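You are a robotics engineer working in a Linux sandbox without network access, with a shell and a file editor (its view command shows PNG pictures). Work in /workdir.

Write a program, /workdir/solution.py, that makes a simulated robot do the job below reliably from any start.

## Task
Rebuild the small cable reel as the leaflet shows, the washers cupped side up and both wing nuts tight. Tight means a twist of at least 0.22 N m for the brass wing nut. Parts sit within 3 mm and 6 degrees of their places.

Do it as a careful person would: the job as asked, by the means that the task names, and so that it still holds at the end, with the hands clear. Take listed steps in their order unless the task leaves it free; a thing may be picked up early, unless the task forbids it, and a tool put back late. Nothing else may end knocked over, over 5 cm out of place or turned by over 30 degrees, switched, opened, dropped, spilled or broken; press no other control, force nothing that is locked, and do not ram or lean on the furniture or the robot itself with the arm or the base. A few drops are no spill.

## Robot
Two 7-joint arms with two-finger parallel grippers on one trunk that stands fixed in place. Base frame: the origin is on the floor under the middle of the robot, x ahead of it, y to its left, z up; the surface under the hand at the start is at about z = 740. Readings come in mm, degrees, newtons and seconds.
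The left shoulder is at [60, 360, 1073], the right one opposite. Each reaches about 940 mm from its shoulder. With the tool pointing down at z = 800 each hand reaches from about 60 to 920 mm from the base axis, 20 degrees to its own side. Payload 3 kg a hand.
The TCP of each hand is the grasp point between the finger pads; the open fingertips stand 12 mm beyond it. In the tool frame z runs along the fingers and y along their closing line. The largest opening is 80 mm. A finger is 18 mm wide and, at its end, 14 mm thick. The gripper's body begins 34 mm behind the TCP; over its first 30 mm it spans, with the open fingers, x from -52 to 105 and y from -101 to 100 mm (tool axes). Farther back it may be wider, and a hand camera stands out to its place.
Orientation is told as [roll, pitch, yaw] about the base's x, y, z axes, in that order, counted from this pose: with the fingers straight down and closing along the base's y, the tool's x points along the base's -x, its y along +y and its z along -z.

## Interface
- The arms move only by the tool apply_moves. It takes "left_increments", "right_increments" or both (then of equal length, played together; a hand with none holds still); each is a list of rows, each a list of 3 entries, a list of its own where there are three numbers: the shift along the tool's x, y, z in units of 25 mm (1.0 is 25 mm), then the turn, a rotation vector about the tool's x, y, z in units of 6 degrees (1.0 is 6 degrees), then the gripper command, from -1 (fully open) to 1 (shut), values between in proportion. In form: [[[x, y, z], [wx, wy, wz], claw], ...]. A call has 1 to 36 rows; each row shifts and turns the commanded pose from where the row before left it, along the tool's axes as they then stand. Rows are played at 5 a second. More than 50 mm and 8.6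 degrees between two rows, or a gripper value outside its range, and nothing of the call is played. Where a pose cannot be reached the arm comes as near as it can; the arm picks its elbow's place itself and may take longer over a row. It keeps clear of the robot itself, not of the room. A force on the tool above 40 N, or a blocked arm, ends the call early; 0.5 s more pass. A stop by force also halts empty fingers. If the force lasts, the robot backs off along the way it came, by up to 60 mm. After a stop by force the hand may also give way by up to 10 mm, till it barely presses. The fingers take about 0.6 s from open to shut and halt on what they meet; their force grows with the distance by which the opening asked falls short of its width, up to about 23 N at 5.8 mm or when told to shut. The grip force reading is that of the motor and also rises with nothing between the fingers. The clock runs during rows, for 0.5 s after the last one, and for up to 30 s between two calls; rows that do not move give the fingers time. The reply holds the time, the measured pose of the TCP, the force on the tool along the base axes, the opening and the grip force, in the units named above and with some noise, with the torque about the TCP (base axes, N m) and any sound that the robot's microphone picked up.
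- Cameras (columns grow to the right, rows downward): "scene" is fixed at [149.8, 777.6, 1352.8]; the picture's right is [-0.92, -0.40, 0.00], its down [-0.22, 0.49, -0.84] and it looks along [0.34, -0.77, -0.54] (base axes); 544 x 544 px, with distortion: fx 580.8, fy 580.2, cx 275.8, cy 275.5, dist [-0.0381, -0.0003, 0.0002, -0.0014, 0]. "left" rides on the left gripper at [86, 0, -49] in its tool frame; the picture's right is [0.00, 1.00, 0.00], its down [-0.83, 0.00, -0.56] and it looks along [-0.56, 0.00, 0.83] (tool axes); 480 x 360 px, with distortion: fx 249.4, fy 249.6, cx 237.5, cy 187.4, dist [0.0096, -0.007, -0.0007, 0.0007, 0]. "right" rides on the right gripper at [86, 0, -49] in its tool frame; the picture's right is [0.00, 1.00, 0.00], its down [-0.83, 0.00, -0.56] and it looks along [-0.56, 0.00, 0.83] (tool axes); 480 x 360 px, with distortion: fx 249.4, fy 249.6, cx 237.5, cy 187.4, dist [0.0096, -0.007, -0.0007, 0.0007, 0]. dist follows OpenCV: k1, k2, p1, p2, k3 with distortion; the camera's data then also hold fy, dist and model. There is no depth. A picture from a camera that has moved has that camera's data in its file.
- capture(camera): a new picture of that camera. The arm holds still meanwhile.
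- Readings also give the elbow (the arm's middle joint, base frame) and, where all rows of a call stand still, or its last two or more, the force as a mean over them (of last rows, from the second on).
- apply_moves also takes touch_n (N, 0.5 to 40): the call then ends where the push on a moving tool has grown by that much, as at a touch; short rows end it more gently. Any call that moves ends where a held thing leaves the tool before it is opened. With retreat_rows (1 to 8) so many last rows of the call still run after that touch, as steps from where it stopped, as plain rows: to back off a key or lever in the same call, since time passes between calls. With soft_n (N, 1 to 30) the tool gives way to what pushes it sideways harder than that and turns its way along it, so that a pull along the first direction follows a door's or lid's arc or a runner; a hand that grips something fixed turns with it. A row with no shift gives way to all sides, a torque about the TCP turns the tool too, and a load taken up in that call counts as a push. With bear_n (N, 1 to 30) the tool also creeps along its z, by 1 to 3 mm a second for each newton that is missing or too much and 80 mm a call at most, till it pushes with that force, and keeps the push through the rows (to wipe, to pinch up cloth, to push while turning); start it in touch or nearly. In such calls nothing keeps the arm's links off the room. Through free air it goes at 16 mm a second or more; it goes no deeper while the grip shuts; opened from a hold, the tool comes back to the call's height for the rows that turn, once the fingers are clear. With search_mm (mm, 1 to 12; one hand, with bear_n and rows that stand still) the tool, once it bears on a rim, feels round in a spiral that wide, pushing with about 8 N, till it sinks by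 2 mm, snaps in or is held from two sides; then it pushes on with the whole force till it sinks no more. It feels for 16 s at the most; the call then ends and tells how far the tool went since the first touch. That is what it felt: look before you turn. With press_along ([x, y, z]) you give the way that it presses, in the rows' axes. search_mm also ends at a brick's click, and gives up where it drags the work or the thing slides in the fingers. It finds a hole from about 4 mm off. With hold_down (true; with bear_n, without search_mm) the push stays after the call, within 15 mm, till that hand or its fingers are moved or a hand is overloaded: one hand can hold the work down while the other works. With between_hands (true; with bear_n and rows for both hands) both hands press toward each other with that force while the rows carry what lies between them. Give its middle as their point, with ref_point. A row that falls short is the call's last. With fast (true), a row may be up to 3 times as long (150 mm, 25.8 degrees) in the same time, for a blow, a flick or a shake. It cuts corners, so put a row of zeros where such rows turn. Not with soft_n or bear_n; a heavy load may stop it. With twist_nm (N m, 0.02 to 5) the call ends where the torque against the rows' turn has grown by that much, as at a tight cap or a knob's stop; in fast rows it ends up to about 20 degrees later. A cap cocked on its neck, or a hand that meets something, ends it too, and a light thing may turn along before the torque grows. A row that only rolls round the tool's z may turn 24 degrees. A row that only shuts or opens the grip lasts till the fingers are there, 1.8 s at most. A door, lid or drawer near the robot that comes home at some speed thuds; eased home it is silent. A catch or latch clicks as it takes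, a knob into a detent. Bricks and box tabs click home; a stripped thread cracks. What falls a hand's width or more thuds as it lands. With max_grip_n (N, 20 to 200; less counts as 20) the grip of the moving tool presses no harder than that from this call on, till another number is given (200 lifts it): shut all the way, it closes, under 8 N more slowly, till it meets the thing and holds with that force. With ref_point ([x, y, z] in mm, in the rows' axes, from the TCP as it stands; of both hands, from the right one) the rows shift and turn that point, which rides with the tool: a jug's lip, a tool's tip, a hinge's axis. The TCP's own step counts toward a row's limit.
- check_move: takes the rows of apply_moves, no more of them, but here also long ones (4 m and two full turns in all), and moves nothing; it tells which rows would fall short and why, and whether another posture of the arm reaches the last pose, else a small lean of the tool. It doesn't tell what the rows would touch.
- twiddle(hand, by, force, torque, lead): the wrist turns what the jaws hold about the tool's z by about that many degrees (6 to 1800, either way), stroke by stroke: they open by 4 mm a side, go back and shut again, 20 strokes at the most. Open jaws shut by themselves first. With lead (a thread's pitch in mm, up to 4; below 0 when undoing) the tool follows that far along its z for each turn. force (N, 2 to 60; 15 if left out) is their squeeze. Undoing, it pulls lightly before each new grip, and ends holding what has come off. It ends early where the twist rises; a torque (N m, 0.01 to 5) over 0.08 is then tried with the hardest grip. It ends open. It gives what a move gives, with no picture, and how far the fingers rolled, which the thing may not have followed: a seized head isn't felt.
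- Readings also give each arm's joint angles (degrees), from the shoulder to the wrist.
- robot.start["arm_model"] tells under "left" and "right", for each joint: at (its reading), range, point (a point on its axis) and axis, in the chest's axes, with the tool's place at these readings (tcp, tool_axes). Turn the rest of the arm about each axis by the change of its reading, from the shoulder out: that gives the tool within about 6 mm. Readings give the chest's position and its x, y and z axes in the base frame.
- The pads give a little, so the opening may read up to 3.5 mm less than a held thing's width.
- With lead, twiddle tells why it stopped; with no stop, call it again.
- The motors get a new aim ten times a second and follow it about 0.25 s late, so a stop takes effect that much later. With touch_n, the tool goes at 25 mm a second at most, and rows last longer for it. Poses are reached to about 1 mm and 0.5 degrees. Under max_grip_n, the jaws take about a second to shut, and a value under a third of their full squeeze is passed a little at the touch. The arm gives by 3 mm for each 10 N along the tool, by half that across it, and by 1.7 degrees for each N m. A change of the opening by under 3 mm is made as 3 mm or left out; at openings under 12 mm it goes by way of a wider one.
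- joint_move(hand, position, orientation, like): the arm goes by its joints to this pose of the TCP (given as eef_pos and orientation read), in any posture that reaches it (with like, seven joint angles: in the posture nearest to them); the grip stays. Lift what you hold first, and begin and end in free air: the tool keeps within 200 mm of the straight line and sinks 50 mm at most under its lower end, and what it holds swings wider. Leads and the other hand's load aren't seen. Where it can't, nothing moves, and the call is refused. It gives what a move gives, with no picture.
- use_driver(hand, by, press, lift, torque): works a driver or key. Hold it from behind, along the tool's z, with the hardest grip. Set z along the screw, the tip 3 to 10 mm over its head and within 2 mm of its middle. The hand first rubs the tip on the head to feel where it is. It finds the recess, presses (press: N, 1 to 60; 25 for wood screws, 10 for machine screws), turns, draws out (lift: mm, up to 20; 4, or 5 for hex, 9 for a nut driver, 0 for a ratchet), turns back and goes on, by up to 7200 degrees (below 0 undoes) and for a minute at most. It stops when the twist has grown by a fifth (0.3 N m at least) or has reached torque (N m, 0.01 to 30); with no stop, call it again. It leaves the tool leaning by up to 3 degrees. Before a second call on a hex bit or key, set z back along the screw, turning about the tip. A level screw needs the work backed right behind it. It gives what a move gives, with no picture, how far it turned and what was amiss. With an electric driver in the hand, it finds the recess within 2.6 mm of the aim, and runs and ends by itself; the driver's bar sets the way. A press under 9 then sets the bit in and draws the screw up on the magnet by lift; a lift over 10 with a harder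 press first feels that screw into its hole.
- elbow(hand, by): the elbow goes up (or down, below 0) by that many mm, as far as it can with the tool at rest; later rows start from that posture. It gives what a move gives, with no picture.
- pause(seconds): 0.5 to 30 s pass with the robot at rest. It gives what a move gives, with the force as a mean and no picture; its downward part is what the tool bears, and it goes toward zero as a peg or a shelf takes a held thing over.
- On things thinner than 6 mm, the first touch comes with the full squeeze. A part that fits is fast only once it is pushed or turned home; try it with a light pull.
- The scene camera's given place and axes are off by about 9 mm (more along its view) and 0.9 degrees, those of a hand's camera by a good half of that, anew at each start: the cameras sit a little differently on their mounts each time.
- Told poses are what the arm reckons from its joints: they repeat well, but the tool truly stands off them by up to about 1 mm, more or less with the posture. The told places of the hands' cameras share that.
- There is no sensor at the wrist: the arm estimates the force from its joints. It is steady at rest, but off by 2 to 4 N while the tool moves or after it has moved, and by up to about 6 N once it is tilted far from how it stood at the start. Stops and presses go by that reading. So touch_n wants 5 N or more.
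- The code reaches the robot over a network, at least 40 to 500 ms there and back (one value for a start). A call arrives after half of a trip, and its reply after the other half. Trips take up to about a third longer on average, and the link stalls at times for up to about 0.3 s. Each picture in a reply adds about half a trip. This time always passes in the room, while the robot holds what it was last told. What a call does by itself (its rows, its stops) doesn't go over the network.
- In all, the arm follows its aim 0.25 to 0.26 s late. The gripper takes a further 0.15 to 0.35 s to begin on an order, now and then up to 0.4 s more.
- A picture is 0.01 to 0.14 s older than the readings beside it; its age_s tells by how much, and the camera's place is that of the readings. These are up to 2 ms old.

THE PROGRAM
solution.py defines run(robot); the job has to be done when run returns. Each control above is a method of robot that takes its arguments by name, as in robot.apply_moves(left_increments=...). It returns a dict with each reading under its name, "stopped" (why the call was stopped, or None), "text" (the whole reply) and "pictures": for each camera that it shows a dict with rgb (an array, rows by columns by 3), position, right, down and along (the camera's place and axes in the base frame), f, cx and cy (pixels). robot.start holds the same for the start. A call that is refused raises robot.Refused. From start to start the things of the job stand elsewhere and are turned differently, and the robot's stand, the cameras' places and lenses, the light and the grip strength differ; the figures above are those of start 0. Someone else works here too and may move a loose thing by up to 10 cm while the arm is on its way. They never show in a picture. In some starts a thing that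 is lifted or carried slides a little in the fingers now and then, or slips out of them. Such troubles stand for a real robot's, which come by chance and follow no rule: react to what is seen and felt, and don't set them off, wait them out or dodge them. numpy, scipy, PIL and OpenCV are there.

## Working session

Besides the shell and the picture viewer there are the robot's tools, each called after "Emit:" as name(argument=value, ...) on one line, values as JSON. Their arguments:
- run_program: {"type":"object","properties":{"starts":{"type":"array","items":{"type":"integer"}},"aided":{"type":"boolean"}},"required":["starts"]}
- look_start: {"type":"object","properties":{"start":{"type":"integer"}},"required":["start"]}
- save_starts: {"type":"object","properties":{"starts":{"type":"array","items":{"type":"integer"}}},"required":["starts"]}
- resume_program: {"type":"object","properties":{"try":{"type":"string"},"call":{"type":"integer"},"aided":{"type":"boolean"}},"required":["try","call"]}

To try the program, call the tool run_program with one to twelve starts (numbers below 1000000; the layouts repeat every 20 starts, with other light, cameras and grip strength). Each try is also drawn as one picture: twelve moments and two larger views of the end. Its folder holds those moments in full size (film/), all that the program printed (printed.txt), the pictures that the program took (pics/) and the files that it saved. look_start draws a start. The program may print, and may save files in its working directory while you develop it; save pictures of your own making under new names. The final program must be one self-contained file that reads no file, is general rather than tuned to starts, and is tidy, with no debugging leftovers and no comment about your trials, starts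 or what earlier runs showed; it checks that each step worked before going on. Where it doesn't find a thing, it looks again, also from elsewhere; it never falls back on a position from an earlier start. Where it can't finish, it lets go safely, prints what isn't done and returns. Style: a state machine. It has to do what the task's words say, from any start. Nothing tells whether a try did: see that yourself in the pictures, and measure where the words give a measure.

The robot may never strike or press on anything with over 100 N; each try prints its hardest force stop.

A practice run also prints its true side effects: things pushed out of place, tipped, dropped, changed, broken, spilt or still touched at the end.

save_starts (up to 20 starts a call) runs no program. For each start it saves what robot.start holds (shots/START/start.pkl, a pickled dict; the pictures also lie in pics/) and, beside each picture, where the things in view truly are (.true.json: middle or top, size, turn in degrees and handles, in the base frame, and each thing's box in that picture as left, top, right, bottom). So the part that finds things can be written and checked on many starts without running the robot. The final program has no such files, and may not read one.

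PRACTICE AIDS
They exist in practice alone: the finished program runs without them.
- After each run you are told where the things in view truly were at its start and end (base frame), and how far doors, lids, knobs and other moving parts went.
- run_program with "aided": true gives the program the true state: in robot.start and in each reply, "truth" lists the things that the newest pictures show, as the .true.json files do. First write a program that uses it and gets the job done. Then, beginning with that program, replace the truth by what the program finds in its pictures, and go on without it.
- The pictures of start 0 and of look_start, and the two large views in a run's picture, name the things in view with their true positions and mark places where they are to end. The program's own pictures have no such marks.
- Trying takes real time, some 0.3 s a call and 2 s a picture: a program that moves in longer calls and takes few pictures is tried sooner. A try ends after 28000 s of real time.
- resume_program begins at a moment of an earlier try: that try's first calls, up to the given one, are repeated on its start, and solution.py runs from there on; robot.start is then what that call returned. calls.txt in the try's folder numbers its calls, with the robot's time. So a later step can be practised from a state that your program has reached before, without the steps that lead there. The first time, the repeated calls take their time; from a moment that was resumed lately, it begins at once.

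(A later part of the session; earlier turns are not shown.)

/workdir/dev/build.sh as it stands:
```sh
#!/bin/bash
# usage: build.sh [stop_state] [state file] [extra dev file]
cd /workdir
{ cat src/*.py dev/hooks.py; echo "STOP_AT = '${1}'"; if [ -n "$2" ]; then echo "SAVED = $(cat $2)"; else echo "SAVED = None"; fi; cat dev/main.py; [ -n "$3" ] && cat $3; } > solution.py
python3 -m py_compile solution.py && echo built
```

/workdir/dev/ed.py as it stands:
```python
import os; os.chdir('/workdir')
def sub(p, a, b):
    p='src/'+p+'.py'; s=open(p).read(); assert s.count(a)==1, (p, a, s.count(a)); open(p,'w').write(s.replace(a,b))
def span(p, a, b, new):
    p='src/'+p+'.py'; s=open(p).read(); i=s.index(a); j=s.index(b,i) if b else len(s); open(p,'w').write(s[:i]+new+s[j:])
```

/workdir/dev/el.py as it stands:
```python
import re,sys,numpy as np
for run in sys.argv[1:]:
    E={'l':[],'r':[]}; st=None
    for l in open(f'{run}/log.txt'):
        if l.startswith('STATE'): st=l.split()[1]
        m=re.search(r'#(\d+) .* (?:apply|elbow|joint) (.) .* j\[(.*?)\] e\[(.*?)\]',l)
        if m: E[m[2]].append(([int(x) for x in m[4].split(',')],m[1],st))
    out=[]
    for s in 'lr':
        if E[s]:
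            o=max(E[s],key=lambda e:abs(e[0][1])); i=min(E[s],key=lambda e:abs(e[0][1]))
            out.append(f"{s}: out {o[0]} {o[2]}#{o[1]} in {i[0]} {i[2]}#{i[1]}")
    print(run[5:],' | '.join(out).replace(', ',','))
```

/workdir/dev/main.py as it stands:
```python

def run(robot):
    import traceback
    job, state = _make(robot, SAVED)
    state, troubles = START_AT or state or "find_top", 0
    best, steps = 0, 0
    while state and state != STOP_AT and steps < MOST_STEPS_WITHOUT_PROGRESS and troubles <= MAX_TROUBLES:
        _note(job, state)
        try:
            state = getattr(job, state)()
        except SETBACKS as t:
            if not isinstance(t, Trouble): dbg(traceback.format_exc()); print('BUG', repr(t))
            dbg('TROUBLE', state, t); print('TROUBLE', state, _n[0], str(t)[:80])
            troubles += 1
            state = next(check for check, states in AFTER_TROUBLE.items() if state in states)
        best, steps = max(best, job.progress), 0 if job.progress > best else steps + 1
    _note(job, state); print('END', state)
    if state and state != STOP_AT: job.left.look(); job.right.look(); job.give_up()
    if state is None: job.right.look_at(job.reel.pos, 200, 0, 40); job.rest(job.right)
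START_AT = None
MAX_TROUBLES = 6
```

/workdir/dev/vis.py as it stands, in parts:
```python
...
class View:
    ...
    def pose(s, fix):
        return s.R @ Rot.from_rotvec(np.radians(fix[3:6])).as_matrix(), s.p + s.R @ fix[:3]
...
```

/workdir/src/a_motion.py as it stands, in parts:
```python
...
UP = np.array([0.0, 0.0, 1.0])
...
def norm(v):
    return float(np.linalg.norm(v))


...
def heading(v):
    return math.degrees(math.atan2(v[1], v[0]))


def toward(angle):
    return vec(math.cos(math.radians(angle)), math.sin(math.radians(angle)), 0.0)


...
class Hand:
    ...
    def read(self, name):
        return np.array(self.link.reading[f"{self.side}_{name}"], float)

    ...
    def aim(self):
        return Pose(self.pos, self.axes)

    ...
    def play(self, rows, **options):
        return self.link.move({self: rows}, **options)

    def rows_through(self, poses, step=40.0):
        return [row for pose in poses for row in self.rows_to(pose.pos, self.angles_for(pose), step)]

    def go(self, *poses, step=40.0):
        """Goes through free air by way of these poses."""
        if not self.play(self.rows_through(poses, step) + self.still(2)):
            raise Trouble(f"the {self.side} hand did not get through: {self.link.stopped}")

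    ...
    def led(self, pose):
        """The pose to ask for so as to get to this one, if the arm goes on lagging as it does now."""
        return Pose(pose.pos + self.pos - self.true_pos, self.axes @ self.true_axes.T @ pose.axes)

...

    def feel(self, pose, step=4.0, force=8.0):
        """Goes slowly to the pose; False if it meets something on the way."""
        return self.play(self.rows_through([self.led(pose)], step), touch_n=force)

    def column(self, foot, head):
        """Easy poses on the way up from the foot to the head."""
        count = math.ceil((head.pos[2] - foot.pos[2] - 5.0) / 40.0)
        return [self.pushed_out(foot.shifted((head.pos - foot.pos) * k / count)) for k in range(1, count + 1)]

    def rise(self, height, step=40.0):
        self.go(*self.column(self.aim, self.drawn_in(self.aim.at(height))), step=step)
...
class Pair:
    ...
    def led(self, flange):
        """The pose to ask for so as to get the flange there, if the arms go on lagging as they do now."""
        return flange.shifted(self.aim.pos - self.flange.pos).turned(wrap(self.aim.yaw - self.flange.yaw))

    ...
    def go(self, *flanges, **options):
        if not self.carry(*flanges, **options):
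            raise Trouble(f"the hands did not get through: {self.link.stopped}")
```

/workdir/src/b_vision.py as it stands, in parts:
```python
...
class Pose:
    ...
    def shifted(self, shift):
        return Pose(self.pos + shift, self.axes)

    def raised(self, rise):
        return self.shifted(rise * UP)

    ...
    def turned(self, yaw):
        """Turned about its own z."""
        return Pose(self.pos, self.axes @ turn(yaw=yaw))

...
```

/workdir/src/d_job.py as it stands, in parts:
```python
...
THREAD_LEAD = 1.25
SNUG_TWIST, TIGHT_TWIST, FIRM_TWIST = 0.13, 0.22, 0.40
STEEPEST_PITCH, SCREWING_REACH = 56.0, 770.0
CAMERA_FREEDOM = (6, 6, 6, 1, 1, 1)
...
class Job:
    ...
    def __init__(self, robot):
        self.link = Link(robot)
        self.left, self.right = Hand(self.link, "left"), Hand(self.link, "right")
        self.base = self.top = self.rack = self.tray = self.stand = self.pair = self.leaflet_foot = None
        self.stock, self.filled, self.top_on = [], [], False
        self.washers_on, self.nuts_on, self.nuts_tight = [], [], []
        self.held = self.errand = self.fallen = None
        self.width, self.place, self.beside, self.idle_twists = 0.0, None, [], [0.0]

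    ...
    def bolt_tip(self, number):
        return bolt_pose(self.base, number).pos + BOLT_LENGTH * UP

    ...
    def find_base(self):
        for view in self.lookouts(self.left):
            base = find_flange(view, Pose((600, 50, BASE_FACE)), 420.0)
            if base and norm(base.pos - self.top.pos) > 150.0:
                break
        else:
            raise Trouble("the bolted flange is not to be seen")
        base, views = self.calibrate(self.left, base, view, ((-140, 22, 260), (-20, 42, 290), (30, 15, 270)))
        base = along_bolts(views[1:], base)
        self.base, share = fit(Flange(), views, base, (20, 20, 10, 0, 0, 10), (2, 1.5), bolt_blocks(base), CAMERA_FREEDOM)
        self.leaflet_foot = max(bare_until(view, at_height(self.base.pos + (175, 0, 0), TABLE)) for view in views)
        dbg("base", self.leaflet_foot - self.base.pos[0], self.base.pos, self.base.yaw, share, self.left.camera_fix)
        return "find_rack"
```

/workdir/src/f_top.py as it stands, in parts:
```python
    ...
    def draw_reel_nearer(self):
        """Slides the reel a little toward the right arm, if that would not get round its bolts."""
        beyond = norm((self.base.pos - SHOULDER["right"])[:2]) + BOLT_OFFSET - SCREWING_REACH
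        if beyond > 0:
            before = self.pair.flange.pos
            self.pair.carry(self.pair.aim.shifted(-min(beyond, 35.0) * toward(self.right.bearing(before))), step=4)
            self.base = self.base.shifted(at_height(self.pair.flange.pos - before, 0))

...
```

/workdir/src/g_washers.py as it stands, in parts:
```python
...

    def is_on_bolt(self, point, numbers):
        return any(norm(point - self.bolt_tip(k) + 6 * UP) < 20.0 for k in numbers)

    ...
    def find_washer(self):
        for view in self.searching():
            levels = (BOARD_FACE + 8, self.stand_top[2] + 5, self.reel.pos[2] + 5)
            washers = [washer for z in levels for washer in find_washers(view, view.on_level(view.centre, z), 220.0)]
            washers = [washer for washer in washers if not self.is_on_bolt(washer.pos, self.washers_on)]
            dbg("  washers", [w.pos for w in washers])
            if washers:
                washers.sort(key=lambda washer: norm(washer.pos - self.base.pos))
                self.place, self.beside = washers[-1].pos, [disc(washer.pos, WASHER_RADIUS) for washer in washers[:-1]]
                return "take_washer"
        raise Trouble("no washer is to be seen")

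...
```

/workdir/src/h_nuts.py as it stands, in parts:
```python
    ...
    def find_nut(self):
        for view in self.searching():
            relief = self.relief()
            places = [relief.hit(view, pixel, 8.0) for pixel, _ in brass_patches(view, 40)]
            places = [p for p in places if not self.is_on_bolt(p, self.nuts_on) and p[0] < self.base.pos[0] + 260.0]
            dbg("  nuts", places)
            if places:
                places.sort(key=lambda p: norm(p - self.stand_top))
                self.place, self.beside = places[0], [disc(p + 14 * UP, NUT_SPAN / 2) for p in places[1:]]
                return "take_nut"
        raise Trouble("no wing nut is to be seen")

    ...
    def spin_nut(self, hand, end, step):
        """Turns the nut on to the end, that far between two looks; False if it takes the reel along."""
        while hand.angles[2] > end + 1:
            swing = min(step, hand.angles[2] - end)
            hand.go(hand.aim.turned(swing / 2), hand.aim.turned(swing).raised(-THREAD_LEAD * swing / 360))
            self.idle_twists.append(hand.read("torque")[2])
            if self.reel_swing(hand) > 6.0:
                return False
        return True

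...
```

```bash
cd /workdir && cat > /tmp/e2.py <<'EOF'
exec(open('/workdir/dev/ed.py').read())
sub('h_nuts', '''        """Turns the nut on to the end, that far between two looks; False if it takes the reel along."""
        while hand.angles[2] > end + 1:
            swing = min(step, hand.angles[2] - end)
            hand.go(hand.aim.turned(swing / 2), hand.aim.turned(swing).raised(-THREAD_LEAD * swing / 360))
''', '''        """Turns the nut on to the end, that far between two looks, and keeps the reel from straying; False if it takes the reel along."""
        while hand.angles[2] > end + 1:
            swing, stray = min(step, hand.angles[2] - end), (self.base.pos - self.home)[:2]
            back = -np.clip(norm(stray) - MOST_SLIDE, 0.0, 1.5 * swing / 180) * toward(heading(stray))
            hand.go(hand.aim.turned(swing / 2).shifted(back / 2), hand.aim.turned(swing).shifted(back - THREAD_LEAD * swing / 360 * UP))
''')
sub('d_job', 'STEEPEST_PITCH, SCREWING_REACH = 56.0, 770.0', 'STEEPEST_PITCH, SCREWING_REACH, MOST_SLIDE = 56.0, 770.0, 35.0')
sub('f_top', 'min(beyond, 35.0)', 'min(beyond, MOST_SLIDE)')
sub('d_job', 'self.base = self.top = self.rack', 'self.base = self.home = self.top = self.rack')
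sub('d_job', '        self.leaflet_foot = max(bare', '        self.home = self.base.pos\n        self.leaflet_foot = max(bare')
EOF
python3 /tmp/e2.py && dev/build.sh; grep -n "#48[2-6] " -A1 runs/044_start16/log.txt | cut -c1-260; grep -h "TROUBLE" runs/04[2-4]_*/log.txt | cut -c1-110 | sort | uniq -c | sort -rn
```

```text
built
817:   #482 t827.2 apply r n10 p[361.5,-441.0,798.1] o[0.3,0.0,28.9] F[-1.3,-1.5,1.6] T[0.02,-0.28,0.11] g19.4/0.0 j[-21,5,5,170,-2,5,-42] e[164,-392,1381] 
818:   #483 capture right
819-  nut seen [ 0.36  0.51 -0.6 ] 0.027194286
820:   #484 t828.7 apply r n3 p[363.9,-442.1,789.4] o[0.3,0.0,28.9] F[0.4,0.6,3.2] T[-0.32,0.09,0.12] g19.4/0.0 j[-20,8,4,169,-4,4,-41] e[178,-397,1375] 
821:   #485 t830.7 apply r n11 p[363.4,-442.4,779.4] o[-0.2,0.1,28.9] F[-2.8,-1.1,0.1] T[-0.01,-0.25,-0.15] g19.4/0.1 j[-16,10,0,169,-6,1,-39] e[192,-400,1369] {'touch_n': 5.0}
822-      >> stopped in row 7 (right hand): the force on the tool changed by as much as was asked; the commanded pose now lies on the row's line, as far along as the tool got
--
826:   #486 t832.0 apply r n3 p[363.4,-442.4,779.3] o[-0.2,0.1,28.9] F[-2.8,-1.0,0.1] T[0.0,-0.25,-0.16] g19.4/0.1 j[-16,10,0,169,-6,1,-39] e[192,-400,1369] 
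827-   #487 t833.2 apply r n1 p[363.4,-442.4,779.3] o[-0.2,0.1,29.4] F[-3.6,-1.4,0.4] T[-0.03,-0.4,-0.02] g33.4/0.0 j[-16,10,0,169,-7,1,-40] e[192,-400,1369] 
      6 TROUBLE take_nut there is no room to take the wing nut
      6 TROUBLE take_nut the brass thing does not look like a wing nut
      3 TROUBLE run_down the right hand did not get through: out of reach
      2 TROUBLE take_nut the right hand did not get through: stopped in row 4 (right hand): the force on the tool pass
      2 TROUBLE take_nut the fingers met something over the wing nut
      2 TROUBLE set_stave the left hand did not get through: stopped in row 7 (left hand): the held thing left the too
      1 TROUBLE take_nut the right hand did not get through: stopped in row 5 (right hand): the held thing left the to
      1 TROUBLE take_nut the right hand did not get through: stopped in row 5 (right hand): the arm was blocked; the c
      1 TROUBLE take_nut the right hand did not get through: stopped in row 4 (right hand): the arm was blocked; the c
      1 TROUBLE take_nut the right hand did not get through: stopped in row 4 (right hand): the arm was blocked (forea
      1 TROUBLE set_stave the left hand did not get through: stopped in row 9 (left hand): the held thing left the too
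      1 TROUBLE set_stave the left hand did not get through: stopped in row 10 (left hand): the held thing left the to
      1 TROUBLE set_nut the right hand did not get through: stopped in row 8 (right hand): the held thing left the too
      1 TROUBLE run_down the reel has slipped
      1 TROUBLE run_down the fingers are not on the nut's barrel
      1 TROUBLE lay_nut the right hand did not get through: stopped in row 9 (right hand): the held thing left the too
      1 TROUBLE fetch_stave the left hand did not get through: stopped in row 4 (left hand): the held thing left the t
```

```bash
cd /workdir && cat > dev/touch.py <<'EOF'
import re,sys,glob,numpy as np,collections
R=collections.defaultdict(list)
for run in sys.argv[1:]:
    L=open(f'{run}/log.txt').read().split('\n'); prev={}; st=None
    for i,l in enumerate(L):
        if l.startswith('STATE'): st=l.split()[1]
        m=re.search(r'#(\d+) \S+ \S+ (.) n\d+ p\[(.*?)\] o\[.*?\] F\[(.*?)\]',l)
        if not m: continue
        p=np.array(eval(m[3])); F=np.array(eval(m[4])); s=m[2]
        if 'touch_n' in l and 'changed by as much' in L[i+1] and s in prev:
            d=p-prev[s][0]; dF=F-prev[s][1]
            R[st].append((round(float(dF[2]),1),round(float(np.linalg.norm(dF[:2])),1),run[5:]+'#'+m[1]))
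        prev[s]=(p,F)
for k,v in R.items():
    v.sort(); print(k,len(v),'median',v[len(v)//2][:2],v[:5])
EOF
python3 dev/touch.py runs/04[1-4]_*
```

```text
set_stave 34 median (1.1, 0.9) [(-1.0, 1.6, '044_start14#65'), (-0.5, 0.8, '042_start8#80'), (-0.2, 2.3, '042_start8#64'), (-0.1, 0.7, '041_start9#66'), (-0.1, 0.9, '044_start8#80')]
set_washer 40 median (0.4, 0.3) [(-1.7, 0.2, '044_start16#180'), (-1.6, 3.0, '044_start16#186'), (-1.3, 0.9, '044_start9#209'), (-1.0, 0.3, '041_start14#160'), (-0.6, 0.6, '044_start8#187')]
drag_stave 9 median (0.1, 0.9) [(-2.4, 1.3, '042_start8#176'), (-1.9, 3.2, '042_start8#279'), (-0.2, 3.9, '042_start8#127'), (-0.1, 2.6, '042_start8#225'), (0.1, 0.9, '042_start8#303')]
lay_nut 2 median (0.3, 0.9) [(-0.3, 2.3, '044_start9#271'), (0.3, 0.9, '042_start0#218')]
stand_nut 7 median (-0.4, 2.4) [(-1.6, 1.4, '044_start9#290'), (-1.0, 1.7, '044_start3#219'), (-0.9, 1.1, '042_start0#237'), (-0.4, 2.4, '044_start14#215'), (0.6, 1.0, '044_start10#565')]
set_nut 31 median (0.8, 0.1) [(-1.3, 1.4, '042_start16#295'), (-1.2, 1.5, '044_start14#233'), (-1.0, 0.2, '044_start16#604'), (-0.6, 1.1, '044_start9#604'), (-0.1, 2.3, '042_start13#438')]
take_nut 5 median (0.9, 2.2) [(-3.1, 3.6, '044_start16#485'), (0.7, 1.3, '042_start16#271'), (0.9, 2.2, '044_start3#191'), (1.1, 0.7, '044_start16#500'), (1.2, 1.6, '042_start3#191')]
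```

```bash
cd /workdir && cat > /tmp/e3.py <<'EOF'
exec(open('/workdir/dev/ed.py').read())
span('a_motion', '    def feel(self', '    def column', '''    def feel(self, pose, step=4.0, force=8.0):
        """Goes slowly to the pose; False if it meets something on the way. The felt force may jump, so a stop far short of it has to come twice."""
        for _ in range(2):
            gap = self.gap
            arrived = self.play(self.rows_through([self.led(pose)], step), touch_n=force)
            if arrived or norm(self.true_pos - pose.pos) < 5.0 or abs(self.gap - gap) > 3.0:
                break
        return arrived

''')
sub('g_washers', '''    def is_on_bolt(self, point, numbers):
        return any(norm(point - self.bolt_tip(k) + 6 * UP) < 20.0 for k in numbers)''', '''    def is_on_bolt(self, point, numbers, radius):
        return any(norm(point - self.bolt_tip(k) + 6 * UP) < radius for k in numbers)''')
sub('g_washers', 'self.is_on_bolt(washer.pos, self.washers_on)', 'self.is_on_bolt(washer.pos, self.washers_on, 20.0)')
sub('h_nuts', 'self.is_on_bolt(p, self.nuts_on)', 'self.is_on_bolt(p, self.nuts_on, 26.0)')
EOF
python3 /tmp/e3.py && dev/build.sh
```

```text
built
```

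Emit:
run_program(starts=[8,16,10,5,1,2,7,11,17,19], aided=true)

```text
start 8: the program ran to its end; ended at 532 s after 309 calls; force stops 0; side effects: none; picture: runs/045_start8/film.png
truly, at the start (base frame, mm): bolted reel flange middle [460.0, 69.0, 803.0], turned -46.0 degrees; reel stave middle [421.0, 420.0, 801.0], turned 2.0 degrees; reel stave middle [424.0, 353.0, 801.0], turned 2.0 degrees; reel stave middle [426.0, 285.0, 801.0], turned 2.0 degrees; reel stave middle [541.0, 425.0, 801.0], turned 2.0 degrees; reel stave middle [544.0, 357.0, 801.0], turned 2.0 degrees; reel stave middle [546.0, 289.0, 801.0], turned 2.0 degrees; loose reel flange middle [514.0, -201.0, 790.0], turned -90.0 degrees; cupped washer middle [356.0, -120.0, 761.0], turned -90.0 degrees; cupped washer middle [357.0, -172.0, 761.0], turned -90.0 degrees; brass wing nut middle [409.0, -249.0, 757.0], turned 86.0 degrees; brass wing nut middle [368.0, -311.0, 757.0], turned 67.0 degrees; stave board middle [484.0, 355.0, 750.0], turned -88.0 degrees; leaflet middle [798.0, 111.0, 873.0], turned -85.0 degrees; flange board middle [469.0, -201.0, 762.0], turned -90.0 degrees
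truly, at the end (base frame, mm): bolted reel flange middle [460.0, 69.0, 803.0], turned -46.0 degrees; reel stave middle [404.0, 54.0, 797.0], turned 14.0 degrees; reel stave middle [476.0, 125.0, 797.0], turned -106.0 degrees; reel stave middle [502.0, 28.0, 797.0], turned 134.0 degrees; reel stave middle [445.0, 13.0, 797.0], turned -106.0 degrees; reel stave middle [420.0, 111.0, 797.0], turned -45.0 degrees; reel stave middle [517.0, 83.0, 797.0], turned -165.0 degrees; loose reel flange middle [461.0, 69.0, 843.0], turned -45.0 degrees; cupped washer middle [437.0, 94.0, 852.0], turned -111.0 degrees; cupped washer middle [484.0, 45.0, 851.0], turned -105.0 degrees; brass wing nut middle [487.0, 38.0, 871.0], turned 13.0 degrees; brass wing nut middle [369.0, -309.0, 757.0], turned 66.0 degrees; stave board middle [484.0, 355.0, 750.0], turned -88.0 degrees; flange board middle [469.0, -201.0, 762.0], turned -90.0 degrees; leaflet middle [798.0, 111.0, 873.0], turned -85.0 degrees
TROUBLE run_down 242 the wing nut is not on its bolt
TROUBLE run_down 251 the wing nut is not on its bolt
TROUBLE run_down 260 the wing nut is not on its bolt
TROUBLE run_down 269 the wing nut is not on its bolt
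TROUBLE run_down 279 the wing nut is not on its bolt
TROUBLE run_down 289 the wing nut is not on its bolt
TROUBLE run_down 299 the wing nut is not on its bolt
END check_small_parts
Not done: 2 wing nut(s) to tighten, 1 last check to pass

start 16: the program ran to its end; ended at 1367 s after 844 calls; force stops 0; side effects: none; picture: runs/045_start16/film.png
truly, at the start (base frame, mm): bolted reel flange middle [385.0, -83.0, 803.0], turned -62.0 degrees; reel stave middle [394.0, 295.0, 801.0], turned -8.0 degrees; reel stave middle [384.0, 227.0, 801.0], turned -8.0 degrees; reel stave middle [375.0, 160.0, 801.0], turned -8.0 degrees; reel stave middle [513.0, 278.0, 801.0], turned -8.0 degrees; reel stave middle [503.0, 210.0, 801.0], turned -8.0 degrees; reel stave middle [493.0, 143.0, 801.0], turned -8.0 degrees; loose reel flange middle [510.0, -349.0, 790.0], turned -89.0 degrees; cupped washer middle [351.0, -271.0, 761.0], turned -89.0 degrees; cupped washer middle [352.0, -323.0, 761.0], turned -89.0 degrees; brass wing nut middle [349.0, -445.0, 757.0], turned 157.0 degrees; brass wing nut middle [415.0, -442.0, 757.0], turned 168.0 degrees; leaflet middle [733.0, -8.0, 873.0], turned -91.0 degrees; stave board middle [444.0, 219.0, 750.0], turned -98.0 degrees; flange board middle [465.0, -350.0, 762.0], turned -89.0 degrees
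truly, at the end (base frame, mm): bolted reel flange middle [397.0, -90.0, 803.0], turned -75.0 degrees; reel stave middle [341.0, -75.0, 797.0], turned -15.0 degrees; reel stave middle [438.0, -49.0, 797.0], turned -135.0 degrees; reel stave middle [412.0, -146.0, 797.0], turned 105.0 degrees; reel stave middle [356.0, -131.0, 797.0], turned -135.0 degrees; reel stave middle [382.0, -34.0, 797.0], turned -75.0 degrees; reel stave middle [453.0, -105.0, 797.0], turned 165.0 degrees; loose reel flange middle [397.0, -90.0, 843.0], turned -75.0 degrees; cupped washer middle [388.0, -57.0, 851.0], turned -109.0 degrees; cupped washer middle [405.0, -122.0, 851.0], turned -99.0 degrees; brass wing nut middle [388.0, -57.0, 861.0], turned -71.0 degrees; brass wing nut middle [406.0, -123.0, 861.0], turned -38.0 degrees; flange board middle [466.0, -351.0, 762.0], turned -88.0 degrees; stave board middle [444.0, 218.0, 750.0], turned -98.0 degrees; leaflet middle [733.0, -8.0, 873.0], turned -91.0 degrees
The reel is rebuilt and both wing nuts are tight.
END None

start 10: the program ran to its end; ended at 1467 s after 908 calls; force stops 0; side effects: none; picture: runs/045_start10/film.png
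truly, at the start (base frame, mm): bolted reel flange middle [745.0, 25.0, 803.0], turned -67.0 degrees; reel stave middle [660.0, 376.0, 801.0], turned 14.0 degrees; reel stave middle [676.0, 310.0, 801.0], turned 14.0 degrees; reel stave middle [692.0, 244.0, 801.0], turned 14.0 degrees; reel stave middle [776.0, 404.0, 801.0], turned 14.0 degrees; reel stave middle [792.0, 338.0, 801.0], turned 14.0 degrees; reel stave middle [808.0, 272.0, 801.0], turned 14.0 degrees; loose reel flange middle [777.0, -260.0, 790.0], turned -90.0 degrees; cupped washer middle [620.0, -178.0, 761.0], turned -90.0 degrees; cupped washer middle [620.0, -230.0, 761.0], turned -90.0 degrees; brass wing nut middle [711.0, -376.0, 748.0], turned -149.0 degrees; brass wing nut middle [654.0, -353.0, 757.0], turned 107.0 degrees; flange board middle [732.0, -260.0, 762.0], turned -90.0 degrees; stave board middle [734.0, 324.0, 750.0], turned -76.0 degrees
truly, at the end (base frame, mm): bolted reel flange middle [712.0, 12.0, 803.0], turned -73.0 degrees; reel stave middle [656.0, 25.0, 797.0], turned -13.0 degrees; reel stave middle [752.0, 54.0, 797.0], turned -133.0 degrees; reel stave middle [729.0, -43.0, 797.0], turned -73.0 degrees; reel stave middle [672.0, -30.0, 797.0], turned 47.0 degrees; reel stave middle [695.0, 67.0, 797.0], turned -73.0 degrees; reel stave middle [769.0, -1.0, 797.0], turned -13.0 degrees; loose reel flange middle [712.0, 12.0, 843.0], turned -73.0 degrees; cupped washer middle [702.0, 44.0, 851.0], turned -113.0 degrees; cupped washer middle [722.0, -20.0, 851.0], turned -107.0 degrees; brass wing nut middle [703.0, 45.0, 861.0], turned -73.0 degrees; brass wing nut middle [722.0, -21.0, 861.0], turned -31.0 degrees; flange board middle [732.0, -260.0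, 762.0], turned -90.0 degrees; stave board middle [734.0, 324.0, 750.0], turned -76.0 degrees
The reel is rebuilt and both wing nuts are tight.
END None

start 5: the program ran to its end; ended at 717 s after 430 calls; force stops 0; side effects: none; picture: runs/045_start5/film.png
truly, at the start (base frame, mm): bolted reel flange middle [429.0, -28.0, 803.0], turned -24.0 degrees; reel stave middle [415.0, 357.0, 801.0], turned -7.0 degrees; reel stave middle [407.0, 289.0, 801.0], turned -7.0 degrees; reel stave middle [399.0, 221.0, 801.0], turned -7.0 degrees; reel stave middle [534.0, 343.0, 801.0], turned -7.0 degrees; reel stave middle [526.0, 275.0, 801.0], turned -7.0 degrees; reel stave middle [519.0, 208.0, 801.0], turned -7.0 degrees; loose reel flange middle [481.0, -335.0, 790.0], turned -104.0 degrees; cupped washer middle [348.0, -218.0, 761.0], turned -104.0 degrees; cupped washer middle [336.0, -269.0, 761.0], turned -104.0 degrees; brass wing nut middle [369.0, -395.0, 757.0], turned -129.0 degrees; brass wing nut middle [360.0, -326.0, 757.0], turned -180.0 degrees; leaflet middle [745.0, -95.0, 873.0], turned -93.0 degrees; stave board middle [467.0, 282.0, 750.0], turned -97.0 degrees; flange board middle [438.0, -324.0, 762.0], turned -104.0 degrees
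truly, at the end (base frame, mm): bolted reel flange middle [430.0, -30.0, 803.0], turned -25.0 degrees; reel stave middle [382.0, -63.0, 797.0], turned 35.0 degrees; reel stave middle [426.0, 28.0, 797.0], turned -85.0 degrees; reel stave middle [483.0, -55.0, 797.0], turned 155.0 degrees; reel stave middle [435.0, -87.0, 797.0], turned -85.0 degrees; reel stave middle [378.0, -5.0, 797.0], turned -25.0 degrees; reel stave middle [478.0, 3.0, 797.0], turned -145.0 degrees; loose reel flange middle [431.0, -30.0, 843.0], turned -25.0 degrees; cupped washer middle [399.0, -16.0, 851.0], turned -118.0 degrees; cupped washer middle [460.0, -44.0, 851.0], turned -108.0 degrees; brass wing nut middle [465.0, -65.0, 858.0], turned 9.0 degrees; brass wing nut middle [461.0, -44.0, 869.0], turned 11.0 degrees; flange board middle [438.0, -324.0, 762.0], turned -104.0 degrees; stave board middle [467.0, 282.0, 750.0], turned -97.0 degrees; leaflet middle [745.0, -95.0, 873.0], turned -93.0 degrees
TROUBLE run_down 287 the wing nut is not where it was
TROUBLE run_down 375 the wing nut is not on its bolt
TROUBLE run_down 384 the wing nut is not on its bolt
TROUBLE run_down 393 the wing nut is not on its bolt
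TROUBLE run_down 402 the wing nut is not on its bolt
TROUBLE run_down 411 the wing nut is not on its bolt
TROUBLE run_down 420 the wing nut is not on its bolt
END check_small_parts
Not done: 2 wing nut(s) to tighten, 1 last check to pass

start 1: the program ran to its end; ended at 1461 s after 816 calls; force stops 0; side effects: none; picture: runs/045_start1/film.png
truly, at the start (base frame, mm): bolted reel flange middle [568.0, 23.0, 803.0], turned -95.0 degrees; reel stave middle [476.0, 373.0, 801.0], turned 12.0 degrees; reel stave middle [491.0, 307.0, 801.0], turned 12.0 degrees; reel stave middle [505.0, 240.0, 801.0], turned 12.0 degrees; reel stave middle [594.0, 398.0, 801.0], turned 12.0 degrees; reel stave middle [608.0, 332.0, 801.0], turned 12.0 degrees; reel stave middle [622.0, 265.0, 801.0], turned 12.0 degrees; loose reel flange middle [599.0, -234.0, 790.0], turned -82.0 degrees; cupped washer middle [432.0, -174.0, 761.0], turned -82.0 degrees; cupped washer middle [439.0, -225.0, 761.0], turned -82.0 degrees; brass wing nut middle [463.0, -297.0, 757.0], turned -34.0 degrees; brass wing nut middle [525.0, -340.0, 757.0], turned 143.0 degrees; stave board middle [549.0, 319.0, 750.0], turned -78.0 degrees; leaflet middle [854.0, -38.0, 873.0], turned -91.0 degrees; flange board middle [554.0, -240.0, 762.0], turned -82.0 degrees
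truly, at the end (base frame, mm): bolted reel flange middle [563.0, 36.0, 803.0], turned -103.0 degrees; reel stave middle [606.0, -3.0, 797.0], turned 137.0 degrees; reel stave middle [507.0, 19.0, 797.0], turned 18.0 degrees; reel stave middle [576.0, 92.0, 797.0], turned -103.0 degrees; reel stave middle [618.0, 53.0, 797.0], turned -163.0 degrees; reel stave middle [550.0, -20.0, 797.0], turned -102.0 degrees; reel stave middle [520.0, 75.0, 797.0], turned -43.0 degrees; loose reel flange middle [563.0, 36.0, 843.0], turned -103.0 degrees; cupped washer middle [556.0, 3.0, 851.0], turned -110.0 degrees; cupped washer middle [570.0, 69.0, 851.0], turned -101.0 degrees; brass wing nut middle [556.0, 2.0, 861.0], turned -39.0 degrees; brass wing nut middle [570.0, 69.0, 861.0], turned -81.0 degrees; flange board middle [552.0, -244.0, 762.0], turned -84.0 degrees; stave board middle [549.0, 319.0, 750.0], turned -78.0 degrees
The reel is rebuilt and both wing nuts are tight.
END None

start 2: the program ran to its end; ended at 686 s after 327 calls; force stops 0; side effects: none; picture: runs/045_start2/film.png
truly, at the start (base frame, mm): bolted reel flange middle [451.0, 83.0, 803.0], turned -68.0 degrees; reel stave middle [422.0, 444.0, 801.0], turned 7.0 degrees; reel stave middle [430.0, 376.0, 801.0], turned 7.0 degrees; reel stave middle [438.0, 309.0, 801.0], turned 7.0 degrees; reel stave middle [541.0, 459.0, 801.0], turned 7.0 degrees; reel stave middle [549.0, 391.0, 801.0], turned 7.0 degrees; reel stave middle [557.0, 324.0, 801.0], turned 7.0 degrees; loose reel flange middle [543.0, -191.0, 790.0], turned -88.0 degrees; cupped washer middle [382.0, -115.0, 761.0], turned -88.0 degrees; cupped washer middle [385.0, -167.0, 761.0], turned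 -88.0 degrees; brass wing nut middle [387.0, -223.0, 762.0], turned 2.0 degrees; brass wing nut middle [442.0, -306.0, 757.0], turned -26.0 degrees; stave board middle [490.0, 384.0, 750.0], turned -83.0 degrees; flange board middle [498.0, -193.0, 762.0], turned -88.0 degrees; leaflet middle [770.0, 56.0, 873.0], turned -88.0 degrees
truly, at the end (base frame, mm): bolted reel flange middle [451.0, 84.0, 803.0], turned -68.0 degrees; reel stave middle [394.0, 92.0, 797.0], turned -8.0 degrees; reel stave middle [487.0, 130.0, 797.0], turned -128.0 degrees; reel stave middle [472.0, 30.0, 797.0], turned -68.0 degrees; reel stave middle [415.0, 38.0, 797.0], turned 52.0 degrees; reel stave middle [429.0, 138.0, 797.0], turned -68.0 degrees; reel stave middle [509.0, 75.0, 797.0], turned 172.0 degrees; loose reel flange middle [451.0, 84.0, 843.0], turned -68.0 degrees; cupped washer middle [438.0, 115.0, 851.0], turned -101.0 degrees; cupped washer middle [464.0, 52.0, 852.0], turned -98.0 degrees; brass wing nut middle [387.0, -223.0, 762.0], turned 2.0 degrees; brass wing nut middle [538.0, -133.0, 756.0], turned 5.0 degrees; stave board middle [490.0, 384.0, 750.0], turned -83.0 degrees; flange board middle [498.0, -193.0, 762.0], turned -88.0 degrees; leaflet middle [770.0, 56.0, 873.0], turned -88.0 degrees
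TROUBLE set_nut 232 the right hand did not get through: stopped in row 4 (right hand): the held thin
TROUBLE take_nut 245 the wing nut is not where it was
TROUBLE take_nut 259 the wing nut is not where it was
TROUBLE take_nut 273 the wing nut is not where it was
TROUBLE take_nut 287 the wing nut is not where it was
TROUBLE take_nut 301 the wing nut is not where it was
TROUBLE take_nut 317 the wing nut is not where it was
END check_small_parts
Not done: 2 wing nut(s) to tighten, 1 last check to pass

start 7: the program ran to its end; ended at 1401 s after 827 calls; force stops 0; side effects: none; picture: runs/045_start7/film.png
truly, at the start (base frame, mm): bolted reel flange middle [465.0, 36.0, 803.0], turned -150.0 degrees; reel stave middle [397.0, 408.0, 801.0], turned -11.0 degrees; reel stave middle [384.0, 341.0, 801.0], turned -11.0 degrees; reel stave middle [372.0, 274.0, 801.0], turned -11.0 degrees; reel stave middle [515.0, 385.0, 801.0], turned -11.0 degrees; reel stave middle [502.0, 319.0, 801.0], turned -11.0 degrees; reel stave middle [490.0, 252.0, 801.0], turned -11.0 degrees; loose reel flange middle [511.0, -265.0, 790.0], turned -91.0 degrees; cupped washer middle [355.0, -181.0, 761.0], turned -91.0 degrees; cupped washer middle [354.0, -233.0, 761.0], turned -91.0 degrees; brass wing nut middle [365.0, -324.0, 757.0], turned -45.0 degrees; brass wing nut middle [418.0, -353.0, 757.0], turned -20.0 degrees; flange board middle [466.0, -264.0, 762.0], turned -91.0 degrees; stave board middle [443.0, 330.0, 750.0], turned -101.0 degrees; leaflet middle [744.0, 85.0, 873.0], turned -91.0 degrees
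truly, at the end (base frame, mm): bolted reel flange middle [461.0, 42.0, 803.0], turned -155.0 degrees; reel stave middle [508.0, 9.0, 797.0], turned 145.0 degrees; reel stave middle [408.0, 18.0, 797.0], turned 25.0 degrees; reel stave middle [466.0, 100.0, 797.0], turned -95.0 degrees; reel stave middle [455.0, -15.0, 797.0], turned -95.0 degrees; reel stave middle [413.0, 76.0, 797.0], turned -35.0 degrees; reel stave middle [513.0, 67.0, 797.0], turned -155.0 degrees; loose reel flange middle [461.0, 43.0, 843.0], turned -155.0 degrees; cupped washer middle [430.0, 28.0, 851.0], turned -112.0 degrees; cupped washer middle [492.0, 57.0, 851.0], turned -104.0 degrees; brass wing nut middle [430.0, 28.0, 861.0], turned -25.0 degrees; brass wing nut middle [492.0, 56.0, 861.0], turned -64.0 degrees; flange board middle [466.0, -264.0, 762.0], turned -91.0 degrees; stave board middle [443.0, 330.0, 750.0], turned -101.0 degrees; leaflet middle [744.0, 85.0, 873.0], turned -91.0 degrees
The reel is rebuilt and both wing nuts are tight.
END None

start 11: the program ran to its end; ended at 1328 s after 810 calls; force stops 1, the hardest at 40 N; side effects: none; picture: runs/045_start11/film.png
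truly, at the start (base frame, mm): bolted reel flange middle [506.0, 104.0, 803.0], turned 116.0 degrees; reel stave middle [426.0, 449.0, 801.0], turned -2.0 degrees; reel stave middle [424.0, 381.0, 801.0], turned -2.0 degrees; reel stave middle [421.0, 313.0, 801.0], turned -2.0 degrees; reel stave middle [546.0, 444.0, 801.0], turned -2.0 degrees; reel stave middle [543.0, 376.0, 801.0], turned -2.0 degrees; reel stave middle [541.0, 308.0, 801.0], turned -2.0 degrees; loose reel flange middle [547.0, -195.0, 790.0], turned -91.0 degrees; cupped washer middle [392.0, -110.0, 761.0], turned -91.0 degrees; cupped washer middle [391.0, -162.0, 761.0], turned -91.0 degrees; brass wing nut middle [468.0, -285.0, 757.0], turned 73.0 degrees; brass wing nut middle [397.0, -250.0, 757.0], turned -20.0 degrees; stave board middle [483.0, 379.0, 750.0], turned -92.0 degrees; flange board middle [502.0, -194.0, 762.0], turned -91.0 degrees
truly, at the end (base frame, mm): bolted reel flange middle [494.0, 95.0, 803.0], turned 103.0 degrees; reel stave middle [452.0, 55.0, 797.0], turned 44.0 degrees; reel stave middle [481.0, 151.0, 797.0], turned -77.0 degrees; reel stave middle [550.0, 78.0, 797.0], turned 163.0 degrees; reel stave middle [438.0, 111.0, 797.0], turned -17.0 degrees; reel stave middle [537.0, 135.0, 797.0], turned -136.0 degrees; reel stave middle [507.0, 39.0, 797.0], turned -77.0 degrees; loose reel flange middle [494.0, 95.0, 843.0], turned -76.0 degrees; cupped washer middle [486.0, 128.0, 851.0], turned -122.0 degrees; cupped washer middle [502.0, 62.0, 851.0], turned -117.0 degrees; brass wing nut middle [502.0, 62.0, 861.0], turned -18.0 degrees; brass wing nut middle [486.0, 128.0, 861.0], turned -89.0 degrees; stave board middle [483.0, 379.0, 750.0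], turned -92.0 degrees; flange board middle [502.0, -194.0, 762.0], turned -91.0 degrees; leaflet middle [804.0, 115.0, 873.0], turned -97.0 degrees
TROUBLE run_down 407 the right hand did not get through: stopped in row 2 (right hand): the force on 
The reel is rebuilt and both wing nuts are tight.
END None

start 17: the program ran to its end; ended at 1466 s after 813 calls; force stops 0; side effects: none; picture: runs/045_start17/film.png
truly, at the start (base frame, mm): bolted reel flange middle [502.0, 104.0, 803.0], turned 116.0 degrees; reel stave middle [442.0, 454.0, 801.0], turned -1.0 degrees; reel stave middle [441.0, 386.0, 801.0], turned -1.0 degrees; reel stave middle [439.0, 318.0, 801.0], turned -1.0 degrees; reel stave middle [562.0, 452.0, 801.0], turned -1.0 degrees; reel stave middle [560.0, 384.0, 801.0], turned -1.0 degrees; reel stave middle [559.0, 316.0, 801.0], turned -1.0 degrees; loose reel flange middle [531.0, -185.0, 790.0], turned -87.0 degrees; cupped washer middle [369.0, -112.0, 761.0], turned -87.0 degrees; cupped washer middle [372.0, -164.0, 761.0], turned -87.0 degrees; brass wing nut middle [483.0, -308.0, 748.0], turned 80.0 degrees; brass wing nut middle [420.0, -263.0, 757.0], turned 67.0 degrees; flange board middle [486.0, -187.0, 762.0], turned -87.0 degrees; stave board middle [501.0, 385.0, 750.0], turned -91.0 degrees; leaflet middle [801.0, 108.0, 873.0], turned -87.0 degrees
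truly, at the end (base frame, mm): bolted reel flange middle [504.0, 93.0, 803.0], turned 100.0 degrees; reel stave middle [459.0, 56.0, 797.0], turned 40.0 degrees; reel stave middle [494.0, 150.0, 797.0], turned -80.0 degrees; reel stave middle [559.0, 73.0, 797.0], turned 159.0 degrees; reel stave middle [449.0, 113.0, 797.0], turned -21.0 degrees; reel stave middle [549.0, 130.0, 797.0], turned -140.0 degrees; reel stave middle [514.0, 36.0, 797.0], turned -80.0 degrees; loose reel flange middle [504.0, 93.0, 843.0], turned -80.0 degrees; cupped washer middle [498.0, 126.0, 851.0], turned -124.0 degrees; cupped washer middle [510.0, 60.0, 851.0], turned -119.0 degrees; brass wing nut middle [498.0, 127.0, 861.0], turned -83.0 degrees; brass wing nut middle [510.0, 60.0, 861.0], turned -17.0 degrees; stave board middle [500.0, 385.0, 750.0], turned -91.0 degrees; flange board middle [486.0, -185.0, 762.0], turned -87.0 degrees; leaflet middle [801.0, 108.0, 873.0], turned -87.0 degrees
The reel is rebuilt and both wing nuts are tight.
END None

start 19: the program ran to its end; ended at 416 s after 235 calls; force stops 0; side effects: none; picture: runs/045_start19/film.png
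truly, at the start (base frame, mm): bolted reel flange middle [598.0, -18.0, 803.0], turned -18.0 degrees; reel stave middle [552.0, 354.0, 801.0], turned -1.0 degrees; reel stave middle [550.0, 286.0, 801.0], turned -1.0 degrees; reel stave middle [549.0, 218.0, 801.0], turned -1.0 degrees; reel stave middle [672.0, 351.0, 801.0], turned -1.0 degrees; reel stave middle [670.0, 283.0, 801.0], turned -1.0 degrees; reel stave middle [669.0, 215.0, 801.0], turned -1.0 degrees; loose reel flange middle [635.0, -360.0, 790.0], turned -110.0 degrees; cupped washer middle [514.0, -230.0, 761.0], turned -110.0 degrees; cupped washer middle [497.0, -279.0, 761.0], turned -110.0 degrees; brass wing nut middle [467.0, -403.0, 757.0], turned -49.0 degrees; brass wing nut middle [507.0, -424.0, 757.0], turned 99.0 degrees; stave board middle [610.0, 285.0, 750.0], turned -91.0 degrees; flange board middle [592.0, -344.0, 762.0], turned -110.0 degrees; leaflet middle [886.0, -46.0, 873.0], turned -90.0 degrees
truly, at the end (base frame, mm): bolted reel flange middle [599.0, -17.0, 803.0], turned -18.0 degrees; reel stave middle [556.0, -56.0, 797.0], turned 42.0 degrees; reel stave middle [587.0, 40.0, 797.0], turned -78.0 degrees; reel stave middle [655.0, -35.0, 797.0], turned 162.0 degrees; reel stave middle [611.0, -73.0, 797.0], turned -78.0 degrees; reel stave middle [544.0, 1.0, 797.0], turned -18.0 degrees; reel stave middle [643.0, 22.0, 797.0], turned -138.0 degrees; loose reel flange middle [600.0, -13.0, 866.0], turned 168.0 degrees; cupped washer middle [514.0, -230.0, 761.0], turned -110.0 degrees; cupped washer middle [497.0, -279.0, 761.0], turned -110.0 degrees; brass wing nut middle [467.0, -403.0, 757.0], turned -49.0 degrees; brass wing nut middle [507.0, -424.0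, 757.0], turned 99.0 degrees; flange board middle [592.0, -344.0, 762.0], turned -110.0 degrees; stave board middle [610.0, 285.0, 750.0], turned -91.0 degrees
TROUBLE set_top 141 the top flange is not where it should be
TROUBLE check_top 155 the loose flange is not to be seen
TROUBLE check_top 169 the loose flange is not to be seen
TROUBLE check_top 183 the loose flange is not to be seen
TROUBLE check_top 197 the loose flange is not to be seen
TROUBLE check_top 211 the loose flange is not to be seen
TROUBLE check_top 225 the loose flange is not to be seen
END check_top
Not done: 1 top flange to put on, 2 washer(s) to lay, 2 wing nut(s) to tighten, 1 last check to pass
```

```bash
cd /workdir; python3 dev/el.py runs/045_* | cut -d'|' -f2; grep -c "leant on" runs/045_*/log.txt | grep -v ":0"; awk '/STATE set_nut/{f=1} f' runs/045_start8/log.txt | head -42 | cut -c1-215
```

```text
 r: out [75,-369,1399] None#816 in [211,-158,1281] run_down#425
 r: out [365,-406,1180] take_top#155 in [312,-180,1178] stand_nut#264
 r: out [74,-395,1397] None#810 in [111,-118,1287] stand_nut#214
 r: out [251,-414,1332] take_nut#475 in [230,-269,1337] take_nut#212
 r: out [77,-394,1397] None#813 in [97,-116,1287] stand_nut#215
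 r: out [328,-415,1252] take_top#127 in [250,-246,1313] check_top#144
 r: out [76,-379,1399] find_top#9 in [77,-92,1259] stand_nut#215
 r: out [64,-407,1396] take_top#121 in [31,-115,1288] set_washer#155
 r: out [206,-419,1359] stand_nut#538 in [58,-81,1242] stand_nut#217
 r: out [102,-386,1396] find_nut#181 in [122,-153,1318] stand_nut#214
STATE set_nut after call 229
   #230 capture right
  held nut [-0.46 -0.21 19.44] [ 0.01  0.01 -1.  ] [-0.    1.    0.01] 0.06344879
   #231 t400.9 apply r n12 p[484.7,45.8,910.3] o[0.3,0.4,107.0] F[0.5,0.8,1.2] T[0.02,-0.21,0.11] g37.7/31.8 j[47,19,-4,118,1,43,-64] e[186,-231,1345] 
   #232 capture right
  held nut [-1.87 -0.28 20.22] [ 0.01  0.01 -1.  ] [-0.    1.    0.01] 0.068364926
  reel seen [-0.01 -0.29  0.66] -0.02 0.98
   #233 t402.5 apply r n4 p[484.6,44.2,897.7] o[0.8,0.6,107.0] F[0.9,0.2,-0.2] T[0.07,-0.06,0.08] g37.7/32.3 j[47,20,-4,118,2,42,-64] e[191,-227,1341] 
   #234 t403.7 apply r n3 p[485.5,43.3,889.5] o[0.8,0.6,107.0] F[1.1,-0.1,-1.0] T[0.05,0.04,0.1] g37.7/32.2 j[47,21,-4,119,2,41,-65] e[194,-224,1338] 
   #235 t405.6 apply r n6 p[484.5,44.4,883.9] o[0.7,1.1,107.0] F[0.3,-0.5,0.5] T[0.11,-0.1,0.24] g37.7/32.2 j[47,22,-4,119,1,41,-64] e[196,-221,1336] {'touch_n': 5.0}
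      >> stopped in row 6 (right hand): the force on the tool changed by as much as was asked; the commanded pose now lies on the row's line, as far along as the tool got
  off [-0.42  0.45  1.97]
   #236 t407.1 apply r n7 p[484.6,44.3,883.9] o[0.7,1.1,107.0] F[0.2,0.0,0.4] T[0.04,-0.12,0.22] g37.7/31.9 j[47,22,-4,119,1,41,-64] e[196,-221,1336] {'touch_n': 5.0}
      >> stopped in row 4 (right hand): the force on the tool changed by as much as was asked; the commanded pose now lies on the row's line, as far along as the tool got
   #237 t408.5 apply r n7 p[484.8,44.3,883.9] o[0.8,0.6,107.0] F[-0.1,-0.1,1.0] T[-0.02,-0.15,0.19] g37.7/31.6 j[47,22,-3,119,2,41,-64] e[196,-222,1336] {'touch_n': 5.0}
      >> stopped in row 4 (right hand): the force on the tool changed by as much as was asked; the commanded pose now lies on the row's line, as far along as the tool got
  nut off [-0.16  0.39 -2.03]
   #238 t409.7 apply r n1 p[484.8,44.3,883.9] o[0.8,0.6,107.0] F[-0.2,0.1,0.7] T[-0.01,-0.14,0.19] g52.7/0.1 j[47,22,-3,119,2,41,-64] e[196,-222,1336] 
STATE run_down after call 238
   #239 t412.7 apply r n12 p[489.7,51.4,940.0] o[-0.2,4.4,48.7] F[0.8,1.6,-0.8] T[-0.14,-0.03,-0.02] g52.7/0.0 j[52,19,-9,112,3,53,-7] e[181,-225,1345] 
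   #240 capture right
   #241 t416.1 apply r n13 p[480.0,50.3,940.2] o[0.2,4.3,138.6] F[1.0,1.6,0.3] T[0.01,-0.05,-0.06] g52.7/0.1 j[45,16,0,118,-6,46,-89] e[177,-243,1354] 
   #242 capture right
  reel seen [-0.26 -0.12 -0.41] -0.02 0.96
  nut on bolt [ 1.17 -2.05 -8.39] 3.14 166.45 31.53 0.45756522
TROUBLE run_down the wing nut is not on its bolt
STATE check_small_parts after call 242
   #243 t417.5 apply r n3 p[480.0,50.4,940.2] o[0.2,4.3,138.6] F[1.0,1.6,0.4] T[0.01,-0.05,-0.06] g52.7/0.0 j[45,16,0,118,-6,46,-89] e[177,-243,1354] 
   #244 t418.7 apply r n1 p[480.0,50.3,940.2] o[0.2,4.3,138.6] F[1.0,1.6,0.3] T[0.03,-0.04,-0.06] g66.6/0.1 j[45,16,0,118,-6,46,-89] e[177,-243,1354] 
   #245 t420.2 apply r n5 p[479.6,50.2,980.8] o[0.2,4.3,138.6] F[1.9,1.5,-0.2] T[-0.2,0.12,0.09] g66.6/0.1 j[44,12,1,116,-6,51,-90] e[165,-255,1364] 
   #246 t423.1 apply r n11 p[433.9,56.3,1045.5] o[0.3,30.1,-152.9] F[-0.6,0.1,-0.4] T[0.05,-0.24,0.12] g79.7/0.0 j[45,-5,3,138,-29,21,-134] e[95,-319,1395] 
   #247 capture right
  reel located (array([0.04, 0.26, 0.62]), -0.011226562609522261)
  washer placed [0.11 0.64 0.82] 1.63 0.9
  on [0, 1] [0]
STATE run_down after call 247
   #248 t429.3 apply r n25 p[489.6,51.3,940.0] o[-0.2,4.5,48.5] F[1.0,1.2,1.8] T[-0.09,0.01,0.06] g52.7/0.0 j[46,19,-2,112,0,53,-5] e[188,-233,1345] 
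   #249 capture right
   #250 t432.7 apply r n13 p[479.1,50.7,939.7] o[0.4,4.1,138.7] F[0.7,0.7,1.0] T[-0.04,-0.14,0.07] g52.7/0.1 j[39,16,7,118,-8,47,-88] e[183,-248,1354] 
   #251 capture right
  reel seen [ 0.   -0.13  0.07] 0.03 0.96
  nut on bolt [ 1.16 -2.15 -8.43] 3.07 166.52 31.58 0.4476865
```

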